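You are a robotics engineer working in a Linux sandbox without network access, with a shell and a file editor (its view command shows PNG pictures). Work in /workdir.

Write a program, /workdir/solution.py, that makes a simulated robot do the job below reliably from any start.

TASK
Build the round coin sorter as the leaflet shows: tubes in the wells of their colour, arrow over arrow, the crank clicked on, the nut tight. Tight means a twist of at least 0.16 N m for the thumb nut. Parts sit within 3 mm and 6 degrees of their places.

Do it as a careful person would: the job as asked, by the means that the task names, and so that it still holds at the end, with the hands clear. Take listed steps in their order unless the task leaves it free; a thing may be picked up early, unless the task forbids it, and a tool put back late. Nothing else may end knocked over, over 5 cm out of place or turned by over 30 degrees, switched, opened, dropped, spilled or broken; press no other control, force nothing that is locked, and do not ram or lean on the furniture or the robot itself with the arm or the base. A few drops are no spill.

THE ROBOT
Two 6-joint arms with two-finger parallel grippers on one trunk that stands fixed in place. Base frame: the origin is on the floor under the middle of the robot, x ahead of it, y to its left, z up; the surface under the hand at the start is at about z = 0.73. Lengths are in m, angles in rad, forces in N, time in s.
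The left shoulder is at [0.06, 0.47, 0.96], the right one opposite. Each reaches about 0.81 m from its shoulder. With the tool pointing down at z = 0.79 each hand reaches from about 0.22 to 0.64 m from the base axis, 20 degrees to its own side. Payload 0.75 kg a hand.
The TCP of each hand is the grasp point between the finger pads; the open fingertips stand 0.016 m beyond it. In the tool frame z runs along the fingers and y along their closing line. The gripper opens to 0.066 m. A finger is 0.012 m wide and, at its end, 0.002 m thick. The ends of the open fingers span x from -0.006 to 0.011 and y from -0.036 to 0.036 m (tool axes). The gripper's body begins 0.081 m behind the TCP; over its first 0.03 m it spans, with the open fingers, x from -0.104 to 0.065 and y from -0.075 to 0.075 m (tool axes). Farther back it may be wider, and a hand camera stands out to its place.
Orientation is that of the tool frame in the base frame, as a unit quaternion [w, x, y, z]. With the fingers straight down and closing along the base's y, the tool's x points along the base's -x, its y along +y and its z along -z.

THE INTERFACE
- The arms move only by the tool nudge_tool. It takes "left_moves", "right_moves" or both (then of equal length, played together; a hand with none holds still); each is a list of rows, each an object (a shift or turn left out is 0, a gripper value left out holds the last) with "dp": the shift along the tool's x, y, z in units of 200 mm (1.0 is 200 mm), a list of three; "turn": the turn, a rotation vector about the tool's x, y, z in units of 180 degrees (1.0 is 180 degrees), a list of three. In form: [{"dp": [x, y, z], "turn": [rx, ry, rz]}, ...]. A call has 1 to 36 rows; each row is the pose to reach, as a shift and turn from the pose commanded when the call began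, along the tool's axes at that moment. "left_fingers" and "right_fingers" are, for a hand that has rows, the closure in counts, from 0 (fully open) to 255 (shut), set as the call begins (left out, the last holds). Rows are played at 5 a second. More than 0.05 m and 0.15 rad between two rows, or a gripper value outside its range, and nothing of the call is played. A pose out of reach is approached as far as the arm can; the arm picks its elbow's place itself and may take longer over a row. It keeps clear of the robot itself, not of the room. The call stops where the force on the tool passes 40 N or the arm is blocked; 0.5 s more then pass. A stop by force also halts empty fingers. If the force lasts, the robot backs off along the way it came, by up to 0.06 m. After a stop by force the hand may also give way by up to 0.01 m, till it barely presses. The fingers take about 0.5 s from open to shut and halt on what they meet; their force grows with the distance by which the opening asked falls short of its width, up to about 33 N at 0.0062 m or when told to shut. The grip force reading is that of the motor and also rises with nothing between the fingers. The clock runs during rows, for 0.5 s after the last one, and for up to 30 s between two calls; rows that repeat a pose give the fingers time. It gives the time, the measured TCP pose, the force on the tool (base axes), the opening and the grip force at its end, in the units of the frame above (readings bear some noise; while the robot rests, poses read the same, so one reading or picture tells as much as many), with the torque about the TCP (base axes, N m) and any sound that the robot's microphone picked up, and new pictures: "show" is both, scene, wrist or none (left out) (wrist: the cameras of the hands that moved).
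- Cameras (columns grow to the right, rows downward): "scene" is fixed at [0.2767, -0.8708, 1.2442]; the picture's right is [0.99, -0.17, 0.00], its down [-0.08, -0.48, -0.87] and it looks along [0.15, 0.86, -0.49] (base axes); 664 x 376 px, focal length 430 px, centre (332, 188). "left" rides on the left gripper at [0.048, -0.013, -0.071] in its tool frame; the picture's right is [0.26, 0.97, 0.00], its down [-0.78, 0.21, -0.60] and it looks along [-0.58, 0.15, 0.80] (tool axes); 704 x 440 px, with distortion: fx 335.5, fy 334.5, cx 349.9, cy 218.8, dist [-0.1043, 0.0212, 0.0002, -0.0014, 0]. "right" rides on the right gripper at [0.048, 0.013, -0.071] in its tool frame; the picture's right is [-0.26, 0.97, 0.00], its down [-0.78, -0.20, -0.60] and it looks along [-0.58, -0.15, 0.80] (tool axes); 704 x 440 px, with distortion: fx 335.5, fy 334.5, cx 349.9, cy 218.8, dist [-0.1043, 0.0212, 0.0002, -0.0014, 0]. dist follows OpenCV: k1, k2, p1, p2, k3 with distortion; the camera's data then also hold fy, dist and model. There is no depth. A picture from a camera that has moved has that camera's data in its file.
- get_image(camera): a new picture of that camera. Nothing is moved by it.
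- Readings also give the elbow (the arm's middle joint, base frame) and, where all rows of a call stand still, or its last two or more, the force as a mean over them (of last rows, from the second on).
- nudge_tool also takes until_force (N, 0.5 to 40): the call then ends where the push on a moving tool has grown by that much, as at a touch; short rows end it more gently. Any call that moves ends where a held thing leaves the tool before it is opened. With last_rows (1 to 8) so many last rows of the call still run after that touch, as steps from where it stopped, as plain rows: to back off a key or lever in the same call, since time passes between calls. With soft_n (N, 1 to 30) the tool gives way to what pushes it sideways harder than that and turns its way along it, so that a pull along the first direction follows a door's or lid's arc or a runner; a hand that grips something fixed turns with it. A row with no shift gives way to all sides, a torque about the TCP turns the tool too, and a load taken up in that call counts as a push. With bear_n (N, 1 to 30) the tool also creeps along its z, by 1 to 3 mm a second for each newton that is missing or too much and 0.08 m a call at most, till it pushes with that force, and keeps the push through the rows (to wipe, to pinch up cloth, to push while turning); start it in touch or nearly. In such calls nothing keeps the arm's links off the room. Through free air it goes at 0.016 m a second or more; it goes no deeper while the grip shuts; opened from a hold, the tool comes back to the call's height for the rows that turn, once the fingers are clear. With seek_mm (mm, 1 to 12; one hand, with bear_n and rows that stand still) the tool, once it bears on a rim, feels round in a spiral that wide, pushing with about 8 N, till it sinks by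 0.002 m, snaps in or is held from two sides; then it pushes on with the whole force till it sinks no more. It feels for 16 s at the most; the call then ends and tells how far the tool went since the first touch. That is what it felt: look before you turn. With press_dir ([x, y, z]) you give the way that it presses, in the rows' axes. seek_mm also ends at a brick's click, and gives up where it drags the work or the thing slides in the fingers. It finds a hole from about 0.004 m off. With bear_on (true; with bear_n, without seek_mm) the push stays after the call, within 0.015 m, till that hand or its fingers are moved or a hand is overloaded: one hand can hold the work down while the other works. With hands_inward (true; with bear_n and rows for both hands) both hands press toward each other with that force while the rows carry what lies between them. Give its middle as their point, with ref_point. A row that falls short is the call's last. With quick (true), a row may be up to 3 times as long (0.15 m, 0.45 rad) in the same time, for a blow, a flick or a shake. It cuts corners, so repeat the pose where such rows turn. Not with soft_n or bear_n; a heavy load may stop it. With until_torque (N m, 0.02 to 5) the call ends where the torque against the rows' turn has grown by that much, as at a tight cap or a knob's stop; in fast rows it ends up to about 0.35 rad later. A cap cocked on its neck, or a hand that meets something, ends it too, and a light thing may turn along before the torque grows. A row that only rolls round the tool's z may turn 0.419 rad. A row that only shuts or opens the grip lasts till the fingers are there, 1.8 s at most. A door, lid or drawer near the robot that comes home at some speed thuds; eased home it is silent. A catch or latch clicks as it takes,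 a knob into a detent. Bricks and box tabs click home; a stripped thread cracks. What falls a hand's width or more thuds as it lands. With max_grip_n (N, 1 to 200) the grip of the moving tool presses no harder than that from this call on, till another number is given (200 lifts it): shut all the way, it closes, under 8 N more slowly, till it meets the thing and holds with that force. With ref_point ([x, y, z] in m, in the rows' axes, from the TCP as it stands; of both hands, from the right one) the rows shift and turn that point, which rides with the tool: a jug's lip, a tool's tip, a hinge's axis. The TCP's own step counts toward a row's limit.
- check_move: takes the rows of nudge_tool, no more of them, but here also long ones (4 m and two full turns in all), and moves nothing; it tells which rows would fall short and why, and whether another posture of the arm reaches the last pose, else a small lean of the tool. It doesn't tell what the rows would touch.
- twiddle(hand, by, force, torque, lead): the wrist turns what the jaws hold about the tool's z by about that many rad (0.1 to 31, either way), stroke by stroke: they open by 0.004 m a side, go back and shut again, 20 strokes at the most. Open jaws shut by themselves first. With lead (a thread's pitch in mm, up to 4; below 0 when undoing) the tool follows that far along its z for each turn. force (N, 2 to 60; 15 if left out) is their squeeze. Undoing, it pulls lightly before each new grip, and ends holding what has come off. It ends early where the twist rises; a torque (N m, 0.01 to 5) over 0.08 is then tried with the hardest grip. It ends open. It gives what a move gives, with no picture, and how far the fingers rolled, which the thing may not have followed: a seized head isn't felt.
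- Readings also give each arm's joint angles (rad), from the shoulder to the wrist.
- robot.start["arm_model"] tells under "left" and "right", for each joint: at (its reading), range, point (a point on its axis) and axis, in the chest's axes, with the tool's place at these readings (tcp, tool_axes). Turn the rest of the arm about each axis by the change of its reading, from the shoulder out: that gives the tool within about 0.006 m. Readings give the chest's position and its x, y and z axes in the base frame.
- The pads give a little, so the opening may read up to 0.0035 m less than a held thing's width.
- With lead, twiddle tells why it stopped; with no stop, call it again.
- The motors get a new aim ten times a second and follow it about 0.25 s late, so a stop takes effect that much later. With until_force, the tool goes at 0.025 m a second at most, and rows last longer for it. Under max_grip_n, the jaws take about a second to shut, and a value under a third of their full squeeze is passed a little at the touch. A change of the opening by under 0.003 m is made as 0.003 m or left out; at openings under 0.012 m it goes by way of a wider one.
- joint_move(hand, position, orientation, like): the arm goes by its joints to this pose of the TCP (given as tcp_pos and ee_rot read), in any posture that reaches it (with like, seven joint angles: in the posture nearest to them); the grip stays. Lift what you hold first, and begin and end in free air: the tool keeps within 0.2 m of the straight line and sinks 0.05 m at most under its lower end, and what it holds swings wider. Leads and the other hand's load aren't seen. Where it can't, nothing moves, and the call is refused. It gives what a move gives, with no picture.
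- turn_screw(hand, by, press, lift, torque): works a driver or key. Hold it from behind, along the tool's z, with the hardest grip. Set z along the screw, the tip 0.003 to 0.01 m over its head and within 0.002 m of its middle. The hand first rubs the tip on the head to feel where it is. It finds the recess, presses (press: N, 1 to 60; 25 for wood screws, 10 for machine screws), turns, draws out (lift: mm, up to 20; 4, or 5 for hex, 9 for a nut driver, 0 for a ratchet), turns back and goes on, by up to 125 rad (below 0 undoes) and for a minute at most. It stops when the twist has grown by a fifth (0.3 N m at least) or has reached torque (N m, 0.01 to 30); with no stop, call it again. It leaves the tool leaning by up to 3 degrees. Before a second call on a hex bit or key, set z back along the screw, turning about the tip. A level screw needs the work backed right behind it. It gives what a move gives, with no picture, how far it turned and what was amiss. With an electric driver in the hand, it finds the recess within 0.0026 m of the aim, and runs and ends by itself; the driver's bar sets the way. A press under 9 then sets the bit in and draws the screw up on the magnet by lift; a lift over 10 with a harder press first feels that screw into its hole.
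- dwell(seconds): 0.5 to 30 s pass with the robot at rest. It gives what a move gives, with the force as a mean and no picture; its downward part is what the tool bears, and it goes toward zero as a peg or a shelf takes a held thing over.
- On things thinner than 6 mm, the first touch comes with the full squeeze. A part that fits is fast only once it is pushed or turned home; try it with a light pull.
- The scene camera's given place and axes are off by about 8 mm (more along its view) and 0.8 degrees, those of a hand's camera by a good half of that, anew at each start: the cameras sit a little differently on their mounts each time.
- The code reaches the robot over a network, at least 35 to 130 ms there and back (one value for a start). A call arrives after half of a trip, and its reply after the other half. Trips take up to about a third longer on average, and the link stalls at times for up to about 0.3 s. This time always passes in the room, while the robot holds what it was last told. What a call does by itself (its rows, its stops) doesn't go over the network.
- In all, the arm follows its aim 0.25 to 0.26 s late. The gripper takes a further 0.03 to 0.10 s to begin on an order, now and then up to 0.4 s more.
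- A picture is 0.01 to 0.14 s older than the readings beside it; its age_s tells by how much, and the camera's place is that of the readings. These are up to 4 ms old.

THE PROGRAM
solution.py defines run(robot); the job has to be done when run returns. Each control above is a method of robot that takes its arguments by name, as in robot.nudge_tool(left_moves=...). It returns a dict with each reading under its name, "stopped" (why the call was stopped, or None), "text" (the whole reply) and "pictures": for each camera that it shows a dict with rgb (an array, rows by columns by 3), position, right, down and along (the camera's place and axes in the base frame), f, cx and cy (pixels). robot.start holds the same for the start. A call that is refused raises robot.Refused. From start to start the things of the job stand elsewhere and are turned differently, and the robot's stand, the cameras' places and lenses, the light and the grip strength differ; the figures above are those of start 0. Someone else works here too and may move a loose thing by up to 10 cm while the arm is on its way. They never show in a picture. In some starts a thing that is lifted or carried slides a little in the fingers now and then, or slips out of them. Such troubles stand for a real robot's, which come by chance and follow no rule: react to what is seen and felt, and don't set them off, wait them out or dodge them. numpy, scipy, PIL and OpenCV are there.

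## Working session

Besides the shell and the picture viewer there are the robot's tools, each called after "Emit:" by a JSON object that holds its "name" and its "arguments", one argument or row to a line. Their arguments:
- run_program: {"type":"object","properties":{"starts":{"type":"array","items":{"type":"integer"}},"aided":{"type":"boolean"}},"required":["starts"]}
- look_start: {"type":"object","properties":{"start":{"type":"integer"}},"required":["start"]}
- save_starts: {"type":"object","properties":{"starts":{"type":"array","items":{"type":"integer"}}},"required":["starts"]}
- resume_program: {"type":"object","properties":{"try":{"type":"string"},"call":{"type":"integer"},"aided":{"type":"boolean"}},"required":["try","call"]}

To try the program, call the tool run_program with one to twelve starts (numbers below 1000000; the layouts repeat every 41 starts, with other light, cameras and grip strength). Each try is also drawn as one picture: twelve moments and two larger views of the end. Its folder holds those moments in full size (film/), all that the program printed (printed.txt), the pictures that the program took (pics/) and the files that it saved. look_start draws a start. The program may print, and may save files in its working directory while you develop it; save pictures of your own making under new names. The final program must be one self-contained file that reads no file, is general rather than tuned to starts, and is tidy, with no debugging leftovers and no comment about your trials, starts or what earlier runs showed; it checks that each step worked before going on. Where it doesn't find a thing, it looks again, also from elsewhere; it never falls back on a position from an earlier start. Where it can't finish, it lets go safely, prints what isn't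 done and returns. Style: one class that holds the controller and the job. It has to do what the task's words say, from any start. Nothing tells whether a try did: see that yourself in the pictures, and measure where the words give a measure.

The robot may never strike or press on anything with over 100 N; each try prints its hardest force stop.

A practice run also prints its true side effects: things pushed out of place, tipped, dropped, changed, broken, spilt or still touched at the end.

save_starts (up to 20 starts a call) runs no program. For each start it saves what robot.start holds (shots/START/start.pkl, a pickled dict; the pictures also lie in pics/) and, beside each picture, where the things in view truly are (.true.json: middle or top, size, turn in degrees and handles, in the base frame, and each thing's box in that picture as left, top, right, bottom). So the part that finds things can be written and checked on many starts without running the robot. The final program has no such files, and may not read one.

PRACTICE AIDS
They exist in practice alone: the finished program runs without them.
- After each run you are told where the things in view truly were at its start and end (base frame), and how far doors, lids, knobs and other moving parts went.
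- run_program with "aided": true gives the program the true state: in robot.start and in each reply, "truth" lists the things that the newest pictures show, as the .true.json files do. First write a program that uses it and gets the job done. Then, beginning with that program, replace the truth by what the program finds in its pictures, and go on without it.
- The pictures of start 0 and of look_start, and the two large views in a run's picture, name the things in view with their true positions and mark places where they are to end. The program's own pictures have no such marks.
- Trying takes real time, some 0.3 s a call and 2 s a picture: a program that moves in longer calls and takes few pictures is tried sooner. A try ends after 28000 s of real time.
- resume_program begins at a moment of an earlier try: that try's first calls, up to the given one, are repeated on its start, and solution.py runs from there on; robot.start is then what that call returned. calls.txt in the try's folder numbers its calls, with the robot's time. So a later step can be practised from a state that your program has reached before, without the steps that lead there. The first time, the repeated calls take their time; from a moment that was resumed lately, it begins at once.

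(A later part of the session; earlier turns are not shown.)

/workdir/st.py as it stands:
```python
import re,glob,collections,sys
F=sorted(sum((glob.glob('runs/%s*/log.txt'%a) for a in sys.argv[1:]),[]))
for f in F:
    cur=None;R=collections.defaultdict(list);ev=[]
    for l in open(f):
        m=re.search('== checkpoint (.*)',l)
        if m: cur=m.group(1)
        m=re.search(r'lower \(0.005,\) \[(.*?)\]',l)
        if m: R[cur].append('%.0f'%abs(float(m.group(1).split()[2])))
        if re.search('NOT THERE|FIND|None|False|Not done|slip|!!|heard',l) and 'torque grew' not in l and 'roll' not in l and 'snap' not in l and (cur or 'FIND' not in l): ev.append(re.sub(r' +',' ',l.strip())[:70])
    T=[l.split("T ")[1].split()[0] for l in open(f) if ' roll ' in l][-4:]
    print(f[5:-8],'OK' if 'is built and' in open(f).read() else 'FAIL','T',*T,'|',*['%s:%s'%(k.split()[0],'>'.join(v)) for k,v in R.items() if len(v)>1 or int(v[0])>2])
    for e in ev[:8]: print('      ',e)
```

Emit:
{"name": "run_program", "arguments": {
  "starts": [42,51,60,82,83,84,85,86,87,88,89,90]
}}

```text
start 42: the program ran to its end; ended at 1045 s after 607 calls; force stops 0; side effects: none; picture: runs/033_start42/film.png
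truly, at the start (base frame, m): round coin sorter base middle [0.519, -0.094, 0.741], turned -89.0 degrees; five pence tube middle [0.45, 0.278, 0.771], turned -90.0 degrees; one penny tube middle [0.37, 0.344, 0.771], turned -90.0 degrees; twenty pence tube middle [0.45, 0.146, 0.771], turned -90.0 degrees; one pound tube middle [0.37, 0.212, 0.771], turned -90.0 degrees; ten pence tube middle [0.45, 0.344, 0.771], turned -90.0 degrees; two pence tube middle [0.37, 0.278, 0.771], turned -90.0 degrees; fifty pence tube middle [0.37, 0.146, 0.771], turned -90.0 degrees; two pound tube middle [0.45, 0.212, 0.771], turned -90.0 degrees; pillar middle [0.555, 0.2, 0.78], turned -90.0 degrees; pillar middle [0.62, 0.2, 0.78], turned -90.0 degrees; pillar middle [0.555, 0.14, 0.78], turned -90.0 degrees; pillar middle [0.62, 0.14, 0.78], turned -90.0 degrees; gauge plate middle [0.561, -0.322, 0.766], turned -89.0 degrees; hopper ring middle [0.39, -0.428, 0.746], turned -89.0 degrees; coin wheel middle [0.59, 0.307, 0.747], turned -90.0 degrees
truly, at the end (base frame, m): round coin sorter base middle [0.41, -0.036, 0.741], turned -94.0 degrees; five pence tube middle [0.363, -0.053, 0.773], turned -90.0 degrees; one penny tube middle [0.389, -0.082, 0.773], turned -94.0 degrees; twenty pence tube middle [0.429, -0.085, 0.773], turned -94.0 degrees; one pound tube middle [0.459, -0.059, 0.773], turned -90.0 degrees; ten pence tube middle [0.461, -0.019, 0.773], turned -105.0 degrees; two pence tube middle [0.435, 0.011, 0.773], turned -94.0 degrees; fifty pence tube middle [0.395, 0.013, 0.773], turned -94.0 degrees; two pound tube middle [0.365, -0.014, 0.773], turned -93.0 degrees; pillar middle [0.47, -0.103, 0.784], turned -82.0 degrees; pillar middle [0.346,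 -0.094, 0.784], turned -105.0 degrees; pillar middle [0.478, 0.022, 0.784], turned -105.0 degrees; pillar middle [0.354, 0.03, 0.784], turned -106.0 degrees; gauge plate middle [0.403, -0.036, 0.848], turned -94.0 degrees; hopper ring middle [0.412, -0.036, 0.832], turned -94.0 degrees; coin wheel middle [0.411, -0.037, 0.833], turned -94.0 degrees
real 1957 s built 19

start 51: the program ran to its end; ended at 1054 s after 586 calls; force stops 0; side effects: none; picture: runs/033_start51/film.png
truly, at the start (base frame, m): round coin sorter base middle [0.503, 0.059, 0.741], turned -92.0 degrees; five pence tube middle [0.45, 0.428, 0.771], turned -90.0 degrees; one penny tube middle [0.37, 0.494, 0.771], turned -90.0 degrees; twenty pence tube middle [0.45, 0.296, 0.771], turned -90.0 degrees; one pound tube middle [0.37, 0.362, 0.771], turned -90.0 degrees; ten pence tube middle [0.45, 0.494, 0.771], turned -90.0 degrees; two pence tube middle [0.37, 0.428, 0.771], turned -90.0 degrees; fifty pence tube middle [0.37, 0.296, 0.771], turned -90.0 degrees; two pound tube middle [0.45, 0.362, 0.771], turned -90.0 degrees; pillar middle [0.555, 0.35, 0.78], turned -90.0 degrees; pillar middle [0.62, 0.35, 0.78], turned -90.0 degrees; pillar middle [0.555, 0.29, 0.78], turned -90.0 degrees; pillar middle [0.62, 0.29, 0.78], turned -90.0 degrees; gauge plate middle [0.562, -0.148, 0.766], turned -92.0 degrees; hopper ring middle [0.385, -0.245, 0.746], turned -92.0 degrees; coin wheel middle [0.59, 0.457, 0.747], turned -90.0 degrees
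truly, at the end (base frame, m): round coin sorter base middle [0.396, 0.056, 0.741], turned -89.0 degrees; five pence tube middle [0.351, 0.035, 0.773], turned -90.0 degrees; one penny tube middle [0.379, 0.008, 0.773], turned -90.0 degrees; twenty pence tube middle [0.418, 0.008, 0.773], turned -90.0 degrees; one pound tube middle [0.446, 0.037, 0.773], turned -89.0 degrees; ten pence tube middle [0.447, 0.076, 0.773], turned -89.0 degrees; two pence tube middle [0.418, 0.105, 0.773], turned -89.0 degrees; fifty pence tube middle [0.377, 0.104, 0.773], turned -91.0 degrees; two pound tube middle [0.35, 0.075, 0.773], turned -89.0 degrees; pillar middle [0.461, -0.006, 0.784], turned -86.0 degrees; pillar middle [0.337, -0.008, 0.784], turned -79.0 degrees; pillar middle [0.459, 0.119, 0.784], turned -99.0 degrees; pillar middle [0.336, 0.117, 0.784], turned -98.0 degrees; gauge plate middle [0.39, 0.056, 0.848], turned -89.0 degrees; hopper ring middle [0.398, 0.056, 0.832], turned -89.0 degrees; coin wheel middle [0.398, 0.055, 0.833], turned -87.0 degrees
real 1818 s built 19

start 60: the program ran to its end; ended at 989 s after 537 calls; force stops 0; side effects: none; picture: runs/033_start60/film.png
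truly, at the start (base frame, m): round coin sorter base middle [0.47, 0.001, 0.741], turned -91.0 degrees; five pence tube middle [0.4, 0.378, 0.771], turned -90.0 degrees; one penny tube middle [0.32, 0.444, 0.771], turned -90.0 degrees; twenty pence tube middle [0.4, 0.246, 0.771], turned -90.0 degrees; one pound tube middle [0.32, 0.312, 0.771], turned -90.0 degrees; ten pence tube middle [0.4, 0.444, 0.771], turned -90.0 degrees; two pence tube middle [0.32, 0.378, 0.771], turned -90.0 degrees; fifty pence tube middle [0.32, 0.246, 0.771], turned -90.0 degrees; two pound tube middle [0.4, 0.312, 0.771], turned -90.0 degrees; pillar middle [0.505, 0.3, 0.78], turned -90.0 degrees; pillar middle [0.57, 0.3, 0.78], turned -90.0 degrees; pillar middle [0.505, 0.24, 0.78], turned -90.0 degrees; pillar middle [0.57, 0.24, 0.78], turned -90.0 degrees; gauge plate middle [0.515, -0.225, 0.766], turned -93.0 degrees; hopper ring middle [0.336, -0.318, 0.746], turned -93.0 degrees; coin wheel middle [0.54, 0.407, 0.747], turned -90.0 degrees
truly, at the end (base frame, m): round coin sorter base middle [0.351, 0.016, 0.741], turned -90.0 degrees; five pence tube middle [0.305, -0.004, 0.773], turned -90.0 degrees; one penny tube middle [0.333, -0.032, 0.773], turned -90.0 degrees; twenty pence tube middle [0.373, -0.033, 0.773], turned -90.0 degrees; one pound tube middle [0.401, -0.004, 0.773], turned -90.0 degrees; ten pence tube middle [0.401, 0.035, 0.773], turned -90.0 degrees; two pence tube middle [0.373, 0.063, 0.773], turned -90.0 degrees; fifty pence tube middle [0.333, 0.064, 0.773], turned -90.0 degrees; two pound tube middle [0.305, 0.036, 0.773], turned -90.0 degrees; pillar middle [0.415, -0.047, 0.784], turned -107.0 degrees; pillar middle [0.291, -0.046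, 0.784], turned -101.0 degrees; pillar middle [0.416, 0.077, 0.784], turned -99.0 degrees; pillar middle [0.292, 0.078, 0.784], turned -102.0 degrees; gauge plate middle [0.346, 0.016, 0.848], turned -91.0 degrees; hopper ring middle [0.354, 0.015, 0.832], turned -91.0 degrees; coin wheel middle [0.354, 0.016, 0.833], turned -87.0 degrees
real 1754 s built 19

start 82: the program ran to its end; ended at 1030 s after 610 calls; force stops 0; side effects: none; picture: runs/033_start82/film.png
truly, at the start (base frame, m): round coin sorter base middle [0.474, -0.06, 0.741], turned -90.0 degrees; five pence tube middle [0.4, 0.278, 0.771], turned -90.0 degrees; one penny tube middle [0.32, 0.344, 0.771], turned -90.0 degrees; twenty pence tube middle [0.4, 0.146, 0.771], turned -90.0 degrees; one pound tube middle [0.32, 0.212, 0.771], turned -90.0 degrees; ten pence tube middle [0.4, 0.344, 0.771], turned -90.0 degrees; two pence tube middle [0.32, 0.278, 0.771], turned -90.0 degrees; fifty pence tube middle [0.32, 0.146, 0.771], turned -90.0 degrees; two pound tube middle [0.4, 0.212, 0.771], turned -90.0 degrees; pillar middle [0.505, 0.2, 0.78], turned -90.0 degrees; pillar middle [0.57, 0.2, 0.78], turned -90.0 degrees; pillar middle [0.505, 0.14, 0.78], turned -90.0 degrees; pillar middle [0.57, 0.14, 0.78], turned -90.0 degrees; gauge plate middle [0.508, -0.288, 0.766], turned -90.0 degrees; hopper ring middle [0.334, -0.39, 0.746], turned -90.0 degrees; coin wheel middle [0.54, 0.307, 0.747], turned -90.0 degrees
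truly, at the end (base frame, m): round coin sorter base middle [0.351, -0.005, 0.741], turned -94.0 degrees; five pence tube middle [0.304, -0.022, 0.773], turned -93.0 degrees; one penny tube middle [0.33, -0.051, 0.773], turned -93.0 degrees; twenty pence tube middle [0.37, -0.054, 0.773], turned -95.0 degrees; one pound tube middle [0.4, -0.03, 0.773], turned -98.0 degrees; ten pence tube middle [0.403, 0.01, 0.773], turned -95.0 degrees; two pence tube middle [0.378, 0.04, 0.773], turned -94.0 degrees; fifty pence tube middle [0.337, 0.044, 0.773], turned -95.0 degrees; two pound tube middle [0.307, 0.018, 0.773], turned -97.0 degrees; pillar middle [0.412, -0.072, 0.784], turned -105.0 degrees; pillar middle [0.287, -0.062, 0.784], turned -82.0 degrees; pillar middle [0.421, 0.051, 0.784], turned -79.0 degrees; pillar middle [0.297, 0.061, 0.784], turned -84.0 degrees; gauge plate middle [0.346, -0.005, 0.848], turned -94.0 degrees; hopper ring middle [0.354, -0.006, 0.832], turned -94.0 degrees; coin wheel middle [0.354, -0.005, 0.833], turned -100.0 degrees
real 1831 s built 19

start 83: the program ran to its end; ended at 972 s after 551 calls; force stops 0; side effects: none; picture: runs/033_start83/film.png
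truly, at the start (base frame, m): round coin sorter base middle [0.519, -0.094, 0.741], turned -89.0 degrees; five pence tube middle [0.45, 0.278, 0.771], turned -90.0 degrees; one penny tube middle [0.37, 0.344, 0.771], turned -90.0 degrees; twenty pence tube middle [0.45, 0.146, 0.771], turned -90.0 degrees; one pound tube middle [0.37, 0.212, 0.771], turned -90.0 degrees; ten pence tube middle [0.45, 0.344, 0.771], turned -90.0 degrees; two pence tube middle [0.37, 0.278, 0.771], turned -90.0 degrees; fifty pence tube middle [0.37, 0.146, 0.771], turned -90.0 degrees; two pound tube middle [0.45, 0.212, 0.771], turned -90.0 degrees; pillar middle [0.555, 0.2, 0.78], turned -90.0 degrees; pillar middle [0.62, 0.2, 0.78], turned -90.0 degrees; pillar middle [0.555, 0.14, 0.78], turned -90.0 degrees; pillar middle [0.62, 0.14, 0.78], turned -90.0 degrees; gauge plate middle [0.561, -0.322, 0.766], turned -89.0 degrees; hopper ring middle [0.39, -0.428, 0.746], turned -89.0 degrees; coin wheel middle [0.59, 0.307, 0.747], turned -90.0 degrees
truly, at the end (base frame, m): round coin sorter base middle [0.404, -0.034, 0.741], turned -94.0 degrees; five pence tube middle [0.356, -0.05, 0.773], turned -93.0 degrees; one penny tube middle [0.383, -0.08, 0.773], turned -94.0 degrees; twenty pence tube middle [0.422, -0.084, 0.773], turned -93.0 degrees; one pound tube middle [0.453, -0.058, 0.773], turned -93.0 degrees; ten pence tube middle [0.456, -0.019, 0.773], turned -94.0 degrees; two pence tube middle [0.43, 0.011, 0.773], turned -95.0 degrees; fifty pence tube middle [0.39, 0.015, 0.773], turned -81.0 degrees; two pound tube middle [0.359, -0.011, 0.773], turned -92.0 degrees; pillar middle [0.463, -0.102, 0.784], turned -84.0 degrees; pillar middle [0.339, -0.092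, 0.784], turned -83.0 degrees; pillar middle [0.473, 0.022, 0.784], turned -106.0 degrees; pillar middle [0.349, 0.032, 0.784], turned -82.0 degrees; gauge plate middle [0.398, -0.034, 0.848], turned -94.0 degrees; hopper ring middle [0.406, -0.035, 0.832], turned -94.0 degrees; coin wheel middle [0.406, -0.035, 0.833], turned -90.0 degrees
real 1848 s built 19

start 84: the program ran to its end; ended at 1038 s after 583 calls; force stops 0; side effects: none; picture: runs/033_start84/film.png
truly, at the start (base frame, m): round coin sorter base middle [0.465, 0.065, 0.741], turned -93.0 degrees; five pence tube middle [0.4, 0.428, 0.771], turned -90.0 degrees; one penny tube middle [0.32, 0.494, 0.771], turned -90.0 degrees; twenty pence tube middle [0.4, 0.296, 0.771], turned -90.0 degrees; one pound tube middle [0.32, 0.362, 0.771], turned -90.0 degrees; ten pence tube middle [0.4, 0.494, 0.771], turned -90.0 degrees; two pence tube middle [0.32, 0.428, 0.771], turned -90.0 degrees; fifty pence tube middle [0.32, 0.296, 0.771], turned -90.0 degrees; two pound tube middle [0.4, 0.362, 0.771], turned -90.0 degrees; pillar middle [0.505, 0.35, 0.78], turned -90.0 degrees; pillar middle [0.57, 0.35, 0.78], turned -90.0 degrees; pillar middle [0.505, 0.29, 0.78], turned -90.0 degrees; pillar middle [0.57, 0.29, 0.78], turned -90.0 degrees; gauge plate middle [0.51, -0.177, 0.766], turned -88.0 degrees; hopper ring middle [0.339, -0.283, 0.746], turned -88.0 degrees; coin wheel middle [0.54, 0.457, 0.747], turned -90.0 degrees
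truly, at the end (base frame, m): round coin sorter base middle [0.349, 0.022, 0.741], turned -92.0 degrees; five pence tube middle [0.303, 0.004, 0.773], turned -91.0 degrees; twenty pence tube middle [0.37, -0.027, 0.773], turned -92.0 degrees; one pound tube middle [0.399, 0.001, 0.773], turned -90.0 degrees; ten pence tube middle [0.4, 0.04, 0.773], turned -89.0 degrees; two pence tube middle [0.373, 0.069, 0.773], turned -92.0 degrees; fifty pence tube middle [0.333, 0.071, 0.773], turned -92.0 degrees; two pound tube middle [0.305, 0.043, 0.773], turned -91.0 degrees; pillar middle [0.412, -0.043, 0.784], turned -80.0 degrees; pillar middle [0.287, -0.039, 0.784], turned -80.0 degrees; pillar middle [0.415, 0.082, 0.784], turned -83.0 degrees; pillar middle [0.292, 0.085, 0.784], turned -102.0 degrees; gauge plate middle [0.343, 0.022, 0.848], turned -92.0 degrees; hopper ring middle [0.352, 0.022, 0.832], turned -92.0 degrees; coin wheel middle [0.351, 0.021, 0.833], turned -89.0 degrees; collar middle [0.351, 0.022, 0.859], turned -83.0 degrees
real 1913 s built 19

start 85: the program ran to its end; ended at 1020 s after 580 calls; force stops 0; side effects: none; picture: runs/033_start85/film.png
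truly, at the start (base frame, m): round coin sorter base middle [0.465, 0.035, 0.741], turned -91.0 degrees; five pence tube middle [0.4, 0.378, 0.771], turned -90.0 degrees; one penny tube middle [0.32, 0.444, 0.771], turned -90.0 degrees; twenty pence tube middle [0.4, 0.246, 0.771], turned -90.0 degrees; one pound tube middle [0.32, 0.312, 0.771], turned -90.0 degrees; ten pence tube middle [0.4, 0.444, 0.771], turned -90.0 degrees; two pence tube middle [0.32, 0.378, 0.771], turned -90.0 degrees; fifty pence tube middle [0.32, 0.246, 0.771], turned -90.0 degrees; two pound tube middle [0.4, 0.312, 0.771], turned -90.0 degrees; pillar middle [0.505, 0.3, 0.78], turned -90.0 degrees; pillar middle [0.57, 0.3, 0.78], turned -90.0 degrees; pillar middle [0.505, 0.24, 0.78], turned -90.0 degrees; pillar middle [0.57, 0.24, 0.78], turned -90.0 degrees; gauge plate middle [0.519, -0.22, 0.766], turned -88.0 degrees; hopper ring middle [0.349, -0.327, 0.746], turned -88.0 degrees; coin wheel middle [0.54, 0.407, 0.747], turned -90.0 degrees
truly, at the end (base frame, m): round coin sorter base middle [0.357, 0.016, 0.741], turned -90.0 degrees; five pence tube middle [0.312, -0.005, 0.773], turned -89.0 degrees; twenty pence tube middle [0.38, -0.033, 0.773], turned -91.0 degrees; one pound tube middle [0.408, -0.005, 0.773], turned -89.0 degrees; ten pence tube middle [0.408, 0.036, 0.773], turned -91.0 degrees; two pence tube middle [0.38, 0.063, 0.773], turned -91.0 degrees; fifty pence tube middle [0.34, 0.064, 0.773], turned -90.0 degrees; two pound tube middle [0.312, 0.036, 0.773], turned -90.0 degrees; pillar middle [0.422, -0.047, 0.784], turned -78.0 degrees; pillar middle [0.297, -0.047, 0.784], turned -104.0 degrees; pillar middle [0.421, 0.078, 0.784], turned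 -98.0 degrees; pillar middle [0.297, 0.078, 0.784], turned -81.0 degrees; gauge plate middle [0.351, 0.015, 0.848], turned -90.0 degrees; hopper ring middle [0.36, 0.015, 0.832], turned -90.0 degrees; coin wheel middle [0.36, 0.016, 0.833], turned -89.0 degrees; collar middle [0.36, 0.016, 0.859], turned -18.0 degrees
real 1822 s built 19

start 86: the program ran to its end; ended at 986 s after 568 calls; force stops 0; side effects: none; picture: runs/033_start86/film.png
truly, at the start (base frame, m): round coin sorter base middle [0.436, 0.07, 0.741], turned -76.0 degrees; five pence tube middle [0.4, 0.428, 0.771], turned -90.0 degrees; one penny tube middle [0.32, 0.494, 0.771], turned -90.0 degrees; twenty pence tube middle [0.4, 0.296, 0.771], turned -90.0 degrees; one pound tube middle [0.32, 0.362, 0.771], turned -90.0 degrees; ten pence tube middle [0.4, 0.494, 0.771], turned -90.0 degrees; two pence tube middle [0.32, 0.428, 0.771], turned -90.0 degrees; fifty pence tube middle [0.32, 0.296, 0.771], turned -90.0 degrees; two pound tube middle [0.4, 0.362, 0.771], turned -90.0 degrees; pillar middle [0.505, 0.35, 0.78], turned -90.0 degrees; pillar middle [0.57, 0.35, 0.78], turned -90.0 degrees; pillar middle [0.505, 0.29, 0.78], turned -90.0 degrees; pillar middle [0.57, 0.29, 0.78], turned -90.0 degrees; gauge plate middle [0.525, -0.206, 0.766], turned -92.0 degrees; hopper ring middle [0.347, -0.301, 0.746], turned -92.0 degrees; coin wheel middle [0.54, 0.457, 0.747], turned -90.0 degrees
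truly, at the end (base frame, m): round coin sorter base middle [0.366, 0.017, 0.741], turned -90.0 degrees; five pence tube middle [0.321, -0.002, 0.773], turned -89.0 degrees; one penny tube middle [0.349, -0.031, 0.773], turned -89.0 degrees; twenty pence tube middle [0.389, -0.03, 0.773], turned -90.0 degrees; one pound tube middle [0.416, -0.003, 0.773], turned -91.0 degrees; ten pence tube middle [0.417, 0.038, 0.773], turned -92.0 degrees; two pence tube middle [0.388, 0.066, 0.773], turned -90.0 degrees; fifty pence tube middle [0.348, 0.065, 0.773], turned -90.0 degrees; two pound tube middle [0.32, 0.037, 0.773], turned -88.0 degrees; pillar middle [0.431, -0.044, 0.784], turned -76.0 degrees; pillar middle [0.307, -0.045, 0.784], turned -100.0 degrees; pillar middle [0.431, 0.08, 0.784], turned -77.0 degrees; pillar middle [0.306, 0.08, 0.784], turned -103.0 degrees; gauge plate middle [0.36, 0.018, 0.848], turned -89.0 degrees; hopper ring middle [0.369, 0.017, 0.832], turned -90.0 degrees; coin wheel middle [0.368, 0.018, 0.833], turned -87.0 degrees
real 1749 s built 19

start 87: the program ran to its end; ended at 1002 s after 584 calls; force stops 0; side effects: none; picture: runs/033_start87/film.png
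truly, at the start (base frame, m): round coin sorter base middle [0.486, -0.034, 0.741], turned -75.0 degrees; five pence tube middle [0.45, 0.328, 0.771], turned -90.0 degrees; one penny tube middle [0.37, 0.394, 0.771], turned -90.0 degrees; twenty pence tube middle [0.45, 0.196, 0.771], turned -90.0 degrees; one pound tube middle [0.37, 0.262, 0.771], turned -90.0 degrees; ten pence tube middle [0.45, 0.394, 0.771], turned -90.0 degrees; two pence tube middle [0.37, 0.328, 0.771], turned -90.0 degrees; fifty pence tube middle [0.37, 0.196, 0.771], turned -90.0 degrees; two pound tube middle [0.45, 0.262, 0.771], turned -90.0 degrees; pillar middle [0.555, 0.25, 0.78], turned -90.0 degrees; pillar middle [0.62, 0.25, 0.78], turned -90.0 degrees; pillar middle [0.555, 0.19, 0.78], turned -90.0 degrees; pillar middle [0.62, 0.19, 0.78], turned -90.0 degrees; gauge plate middle [0.563, -0.262, 0.766], turned -88.0 degrees; hopper ring middle [0.392, -0.369, 0.746], turned -88.0 degrees; coin wheel middle [0.59, 0.357, 0.747], turned -90.0 degrees
truly, at the end (base frame, m): round coin sorter base middle [0.413, 0.031, 0.741], turned -94.0 degrees; five pence tube middle [0.365, 0.014, 0.773], turned -93.0 degrees; one penny tube middle [0.391, -0.016, 0.773], turned -94.0 degrees; twenty pence tube middle [0.431, -0.018, 0.773], turned -93.0 degrees; one pound tube middle [0.462, 0.007, 0.773], turned -94.0 degrees; ten pence tube middle [0.465, 0.047, 0.773], turned -94.0 degrees; two pence tube middle [0.439, 0.077, 0.773], turned -94.0 degrees; fifty pence tube middle [0.398, 0.08, 0.773], turned -94.0 degrees; two pound tube middle [0.368, 0.055, 0.773], turned -93.0 degrees; pillar middle [0.472, -0.037, 0.784], turned -83.0 degrees; pillar middle [0.349, -0.027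, 0.784], turned -106.0 degrees; pillar middle [0.482, 0.088, 0.784], turned -110.0 degrees; pillar middle [0.358, 0.097, 0.784], turned -94.0 degrees; gauge plate middle [0.407, 0.031, 0.848], turned -94.0 degrees; hopper ring middle [0.415, 0.031, 0.832], turned -94.0 degrees; coin wheel middle [0.415, 0.031, 0.833], turned -94.0 degrees
real 1829 s built 19

start 88: the program ran to its end; ended at 1013 s after 551 calls; force stops 0; side effects: none; picture: runs/033_start88/film.png
truly, at the start (base frame, m): round coin sorter base middle [0.452, 0.014, 0.741], turned -95.0 degrees; five pence tube middle [0.4, 0.378, 0.771], turned -90.0 degrees; one penny tube middle [0.32, 0.444, 0.771], turned -90.0 degrees; twenty pence tube middle [0.4, 0.246, 0.771], turned -90.0 degrees; one pound tube middle [0.32, 0.312, 0.771], turned -90.0 degrees; ten pence tube middle [0.4, 0.444, 0.771], turned -90.0 degrees; two pence tube middle [0.32, 0.378, 0.771], turned -90.0 degrees; fifty pence tube middle [0.32, 0.246, 0.771], turned -90.0 degrees; two pound tube middle [0.4, 0.312, 0.771], turned -90.0 degrees; pillar middle [0.505, 0.3, 0.78], turned -90.0 degrees; pillar middle [0.57, 0.3, 0.78], turned -90.0 degrees; pillar middle [0.505, 0.24, 0.78], turned -90.0 degrees; pillar middle [0.57, 0.24, 0.78], turned -90.0 degrees; gauge plate middle [0.521, -0.229, 0.766], turned -93.0 degrees; hopper ring middle [0.342, -0.322, 0.746], turned -93.0 degrees; coin wheel middle [0.54, 0.407, 0.747], turned -90.0 degrees
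truly, at the end (base frame, m): round coin sorter base middle [0.356, 0.014, 0.741], turned -90.0 degrees; five pence tube middle [0.31, -0.005, 0.773], turned -89.0 degrees; one penny tube middle [0.338, -0.034, 0.773], turned -78.0 degrees; twenty pence tube middle [0.377, -0.034, 0.773], turned -90.0 degrees; one pound tube middle [0.406, -0.007, 0.773], turned -89.0 degrees; ten pence tube middle [0.406, 0.034, 0.773], turned -90.0 degrees; two pence tube middle [0.378, 0.062, 0.773], turned -90.0 degrees; fifty pence tube middle [0.338, 0.062, 0.773], turned -90.0 degrees; two pound tube middle [0.311, 0.034, 0.773], turned -89.0 degrees; pillar middle [0.42, -0.049, 0.784], turned -102.0 degrees; pillar middle [0.296, -0.048, 0.784], turned -69.0 degrees; pillar middle [0.421, 0.076, 0.784], turned -103.0 degrees; pillar middle [0.297, 0.077, 0.784], turned -58.0 degrees; gauge plate middle [0.351, 0.014, 0.848], turned -90.0 degrees; hopper ring middle [0.358, 0.014, 0.832], turned -91.0 degrees; coin wheel middle [0.359, 0.014, 0.833], turned -94.0 degrees
real 1778 s built 19

start 89: the program ran to its end; ended at 1061 s after 591 calls; force stops 0; side effects: none; picture: runs/033_start89/film.png
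truly, at the start (base frame, m): round coin sorter base middle [0.468, -0.034, 0.741], turned -87.0 degrees; five pence tube middle [0.4, 0.328, 0.771], turned -90.0 degrees; one penny tube middle [0.32, 0.394, 0.771], turned -90.0 degrees; twenty pence tube middle [0.4, 0.196, 0.771], turned -90.0 degrees; one pound tube middle [0.32, 0.262, 0.771], turned -90.0 degrees; ten pence tube middle [0.4, 0.394, 0.771], turned -90.0 degrees; two pence tube middle [0.32, 0.328, 0.771], turned -90.0 degrees; fifty pence tube middle [0.32, 0.196, 0.771], turned -90.0 degrees; two pound tube middle [0.4, 0.262, 0.771], turned -90.0 degrees; pillar middle [0.505, 0.25, 0.78], turned -90.0 degrees; pillar middle [0.57, 0.25, 0.78], turned -90.0 degrees; pillar middle [0.505, 0.19, 0.78], turned -90.0 degrees; pillar middle [0.57, 0.19, 0.78], turned -90.0 degrees; gauge plate middle [0.524, -0.249, 0.766], turned -92.0 degrees; hopper ring middle [0.348, -0.346, 0.746], turned -92.0 degrees; coin wheel middle [0.54, 0.357, 0.747], turned -90.0 degrees
truly, at the end (base frame, m): round coin sorter base middle [0.359, 0.013, 0.741], turned -93.0 degrees; five pence tube middle [0.312, -0.005, 0.773], turned -91.0 degrees; one penny tube middle [0.34, -0.035, 0.773], turned -91.0 degrees; twenty pence tube middle [0.379, -0.036, 0.773], turned -93.0 degrees; one pound tube middle [0.408, -0.01, 0.773], turned -95.0 degrees; ten pence tube middle [0.41, 0.03, 0.773], turned -93.0 degrees; two pence tube middle [0.383, 0.059, 0.773], turned -93.0 degrees; fifty pence tube middle [0.343, 0.062, 0.773], turned -92.0 degrees; two pound tube middle [0.314, 0.035, 0.773], turned -89.0 degrees; pillar middle [0.42, -0.053, 0.784], turned -101.0 degrees; pillar middle [0.297, -0.047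, 0.784], turned -59.0 degrees; pillar middle [0.426, 0.072, 0.784], turned -81.0 degrees; pillar middle [0.302, 0.077, 0.784], turned -83.0 degrees; gauge plate middle [0.353, 0.013, 0.848], turned -93.0 degrees; hopper ring middle [0.362, 0.013, 0.832], turned -93.0 degrees; coin wheel middle [0.361, 0.013, 0.833], turned -93.0 degrees
real 1838 s built 19

start 90: the program ran to its end; ended at 975 s after 582 calls; force stops 1, the hardest at 40 N; side effects: cs crank on the floor; picture: runs/033_start90/film.png
truly, at the start (base frame, m): round coin sorter base middle [0.508, -0.042, 0.741], turned -85.0 degrees; five pence tube middle [0.45, 0.328, 0.771], turned -90.0 degrees; one penny tube middle [0.37, 0.394, 0.771], turned -90.0 degrees; twenty pence tube middle [0.45, 0.196, 0.771], turned -90.0 degrees; one pound tube middle [0.37, 0.262, 0.771], turned -90.0 degrees; ten pence tube middle [0.45, 0.394, 0.771], turned -90.0 degrees; two pence tube middle [0.37, 0.328, 0.771], turned -90.0 degrees; fifty pence tube middle [0.37, 0.196, 0.771], turned -90.0 degrees; two pound tube middle [0.45, 0.262, 0.771], turned -90.0 degrees; pillar middle [0.555, 0.25, 0.78], turned -90.0 degrees; pillar middle [0.62, 0.25, 0.78], turned -90.0 degrees; pillar middle [0.555, 0.19, 0.78], turned -90.0 degrees; pillar middle [0.62, 0.19, 0.78], turned -90.0 degrees; gauge plate middle [0.57, -0.276, 0.766], turned -92.0 degrees; hopper ring middle [0.393, -0.373, 0.746], turned -92.0 degrees; coin wheel middle [0.59, 0.357, 0.747], turned -90.0 degrees
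truly, at the end (base frame, m): round coin sorter base middle [0.416, 0.033, 0.741], turned -92.0 degrees; five pence tube middle [0.37, 0.014, 0.773], turned -90.0 degrees; one penny tube middle [0.396, -0.015, 0.773], turned -77.0 degrees; twenty pence tube middle [0.437, -0.016, 0.773], turned -81.0 degrees; ten pence tube middle [0.467, 0.051, 0.773], turned -91.0 degrees; two pence tube middle [0.439, 0.08, 0.773], turned -91.0 degrees; fifty pence tube middle [0.399, 0.081, 0.773], turned -91.0 degrees; two pound tube middle [0.371, 0.054, 0.773], turned -90.0 degrees; pillar middle [0.354, -0.028, 0.784], turned -93.0 degrees; pillar middle [0.482, 0.093, 0.784], turned -91.0 degrees; pillar middle [0.357, 0.096, 0.784], turned -95.0 degrees; gauge plate middle [0.41, 0.033, 0.848], turned -91.0 degrees; hopper ring middle [0.417, 0.032, 0.832], turned -92.0 degrees; coin wheel middle [0.417, 0.033, 0.833], turned -91.0 degrees; collar middle [0.362, -0.23, 0.739], turned -92.0 degrees; crank middle [0.284, -0.704, 0.015], turned -143.0 degrees
FAILED RuntimeError('the crank was not found')
real 1533 s built 16
```

```bash
cd /workdir; python3 st.py 033; ls runs | tail -15; ls runs/033_start90 | head -40; wc -l src/*.py
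```

```text
033_start42 OK T 0.25 0.21 0.29 0.33 | fourth:1>1
       [355 614] INSPECT fourth pillar False [0.2 0.3 2.6] [-0.6 -0.1 0. ] re
033_start51 OK T 0.03 0.1 0.32 0.35 |
       [476 833] spot collar None
033_start60 OK T 0.24 0.23 0.31 0.32 |
033_start82 OK T 0.02 0.23 0.27 0.31 | first:12>0
       [44 91] grasp base False 26.0 14.0
033_start83 OK T 0.18 0.17 0.24 0.27 |
033_start84 OK T 0.14 0.15 0.35 0.35 | red:11>0
033_start85 OK T 0.08 0.22 0.28 0.29 |
033_start86 OK T 0.05 0.03 0.26 0.33 | first:13>1 gauge:9>1
033_start87 OK T 0.06 0.21 0.34 0.34 |
033_start88 OK T 0.03 0.08 0.3 0.31 | teal:10>0
       [458 798] spot thumb nut None
       [542 989] sorter n989 s0.37 d[-0.1 0.3 1.2] r[ 0.2 -0.3 -1. ] NOT THER
       [547 999] FIND sorter 0.3 [361.5 16.3 752.5] y-0.1 l0.0 n994 s0.25 d[ 
033_start89 OK T 0.1 0.11 0.35 0.37 | yellow:10>0 crank:18>1
033_start90 FAIL T | orange:12>0
       !! stopped 63 stopped in row 5 (left hand): the force on the tool pass
       !! stopped 473 stopped in row 10 (right hand): the held thing left the
       ~~ 473 heard: thud, thud
       ~~ 474 heard: thud
       raise Slipped(f'the {name} slipped out of the fingers')
       <run_path>.Slipped: the crank slipped out of the fingers
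       Not done: the crank was not found. Parts not in place: crank, collar, 
032_start57
032_start58
032_start59
033_start42
033_start51
033_start60
033_start82
033_start83
033_start84
033_start85
033_start86
033_start87
033_start88
033_start89
033_start90
calls.txt
ck_blue_tube.pkl
ck_coin_wheel.pkl
ck_crank.pkl
ck_end.pkl
ck_first_pillar.pkl
ck_fourth_pillar.pkl
ck_gauge_plate.pkl
ck_green_tube.pkl
ck_hopper_ring.pkl
ck_orange_tube.pkl
ck_purple_tube.pkl
ck_red_tube.pkl
ck_second_pillar.pkl
ck_teal_tube.pkl
ck_third_pillar.pkl
ck_white_tube.pkl
ck_yellow_tube.pkl
film
film.png
log.pkl
log.txt
pics
printed.txt
solution.py
start.pkl
  249 src/a_geom.py
  245 src/b_vision.py
  137 src/c_arm.py
  783 src/d_job.py
  118 src/dev.py
 1532 total
```

```bash
cd /workdir; grep -n "checkpoint" runs/033_start90/log.txt | tail; awk '/checkpoint crank/{f=1} f' runs/033_start90/log.txt | cut -c1-260 | head -120
```

```text
186:[267 487] == checkpoint white tube
203:[291 526] == checkpoint first pillar
220:[314 557] == checkpoint second pillar
237:[335 584] == checkpoint third pillar
254:[359 616] == checkpoint fourth pillar
271:[385 651] == checkpoint gauge plate
290:[410 690] == checkpoint hopper ring
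307:[430 725] == checkpoint coin wheel
326:[460 771] == checkpoint crank
390:[582 975] == checkpoint end
[460 771] == checkpoint crank
[460 771]   plan crank right yaw 50 tilt 16 stretch 0.415 0.571
[463 780]   sorter n569 s0.74 d[-0.6 -0.2  0. ] r[ 0.  -0.1  0.1] 
[463 780]   plan crank right yaw 50 tilt 16 stretch 0.415 0.571
[465 784]   plan crank right yaw 50 tilt 16 stretch 0.413 0.571
[468 788]    settle 2 [1.2 0.9 0.4] [-0.2 -0.9 -0. ]
[470 791]    lower (0.015,) [0.4 0.1 0.3] [-0.5 -0.7 -0. ] off [  0.5 -17.7  -0.1  -8.2  -6.2  -1.8] [-7.2, -3.7, 4.8] 0.048
[470 791]    settle 0 [0.4 0.1 0.3] [-0.5 -0.7 -0. ]
[471 792]   grasp crank True 35.3 36.0
   !! stopped 473 stopped in row 10 (right hand): the held thing left the tool; the commanded pose is now the measured one
   ~~ 473 heard: thud, thud
   ~~ 474 heard: thud
Traceback (most recent call last):
  File "solution.py", line 1356, in mount
    if self.fit_part(name):
       ~~~~~~~~~~~~~^^^^^^
  File "solution.py", line 1344, in fit_part
    self.insert(arm, name)
    ~~~~~~~~~~~^^^^^^^^^^^
  File "solution.py", line 1231, in insert
    self.travel(arm, hovering())
    ~~~~~~~~~~~^^^^^^^^^^^^^^^^^
  File "solution.py", line 797, in travel
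    self.fly(arm, goal, opening)
    ~~~~~~~~^^^^^^^^^^^^^^^^^^^^
  File "solution.py", line 784, in fly
    if self.glide(arm, route + [goal], 0.16, opening=opening):
       ~~~~~~~~~~^^^^^^^^^^^^^^^^^^^^^^^^^^^^^^^^^^^^^^^^^^^^
  File "solution.py", line 774, in glide
    return self.follow(arm, path, free, opening)
           ~~~~~~~~~~~^^^^^^^^^^^^^^^^^^^^^^^^^^
  File "solution.py", line 1452, in follow
    q0 = arm.joints; r = super().follow(arm, path, free, opening)
                         ~~~~~~~~~~~~~~^^^^^^^^^^^^^^^^^^^^^^^^^^
  File "solution.py", line 749, in follow
    done = self.play(arm, commands + commands[-1:], opening)
  File "solution.py", line 1458, in play
    r = super().play(arm, commands, opening); import sys
  File "solution.py", line 731, in play
    if not self.nudge(arm, steps, chunk[-1], **fingers):
           ~~~~~~~~~~^^^^^^^^^^^^^^^^^^^^^^^^^^^^^^^^^^
  File "solution.py", line 714, in nudge
    raise Slipped(f'the {name} slipped out of the fingers')
<run_path>.Slipped: the crank slipped out of the fingers

During handling of the above exception, another exception occurred:

Traceback (most recent call last):
  File "solution.py", line 1509, in build
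    try: super().build()
         ~~~~~~~~~~~~~^^
  File "solution.py", line 1383, in build
    self.mount(name)
    ~~~~~~~~~~^^^^^^
  File "solution.py", line 1512, in mount
    s.check(name); super().mount(name)
                   ~~~~~~~~~~~~~^^^^^^
  File "solution.py", line 1360, in mount
    self.search(name)
    ~~~~~~~~~~~^^^^^^
  File "solution.py", line 943, in search
    raise RuntimeError(f'the {name} was not found')
RuntimeError: the crank was not found
Not done: the crank was not found. Parts not in place: crank, collar, thumb nut.
[582 975] == checkpoint end
```

```bash
cd /workdir; sed -n 465,490p runs/033_start90/calls.txt | cut -c1-400; ls runs/033_start90/pics | awk -F_ '$1>=465 && $1<=490' | tr '\n' ' '; cat runs/033_start90/printed.txt | tail -20
```

```text
465 784.2 s get_image
466 785.9 s nudge_tool
467 786.9 s nudge_tool
468 787.8 s nudge_tool
469 789.4 s nudge_tool
470 790.7 s nudge_tool
471 792.1 s nudge_tool
472 793.9 s nudge_tool
473 796.7 s nudge_tool
474 797.5 s joint_move
475 799.2 s nudge_tool
476 799.2 s get_image
477 801.2 s nudge_tool
478 801.2 s get_image
479 803.6 s nudge_tool
480 803.7 s get_image
481 806.2 s nudge_tool
482 806.2 s get_image
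483 808.9 s nudge_tool
484 808.9 s get_image
485 812.6 s nudge_tool
486 812.6 s get_image
487 815.4 s nudge_tool
488 815.4 s get_image
489 819.4 s nudge_tool
490 819.4 s get_image
467_right.json 467_right.png 474_right.json 474_right.png 478_right.json 478_right.png 481_left.json 481_left.png 483_left.json 483_left.png FAILED RuntimeError('the crank was not found')
real 1533 s built 16
```

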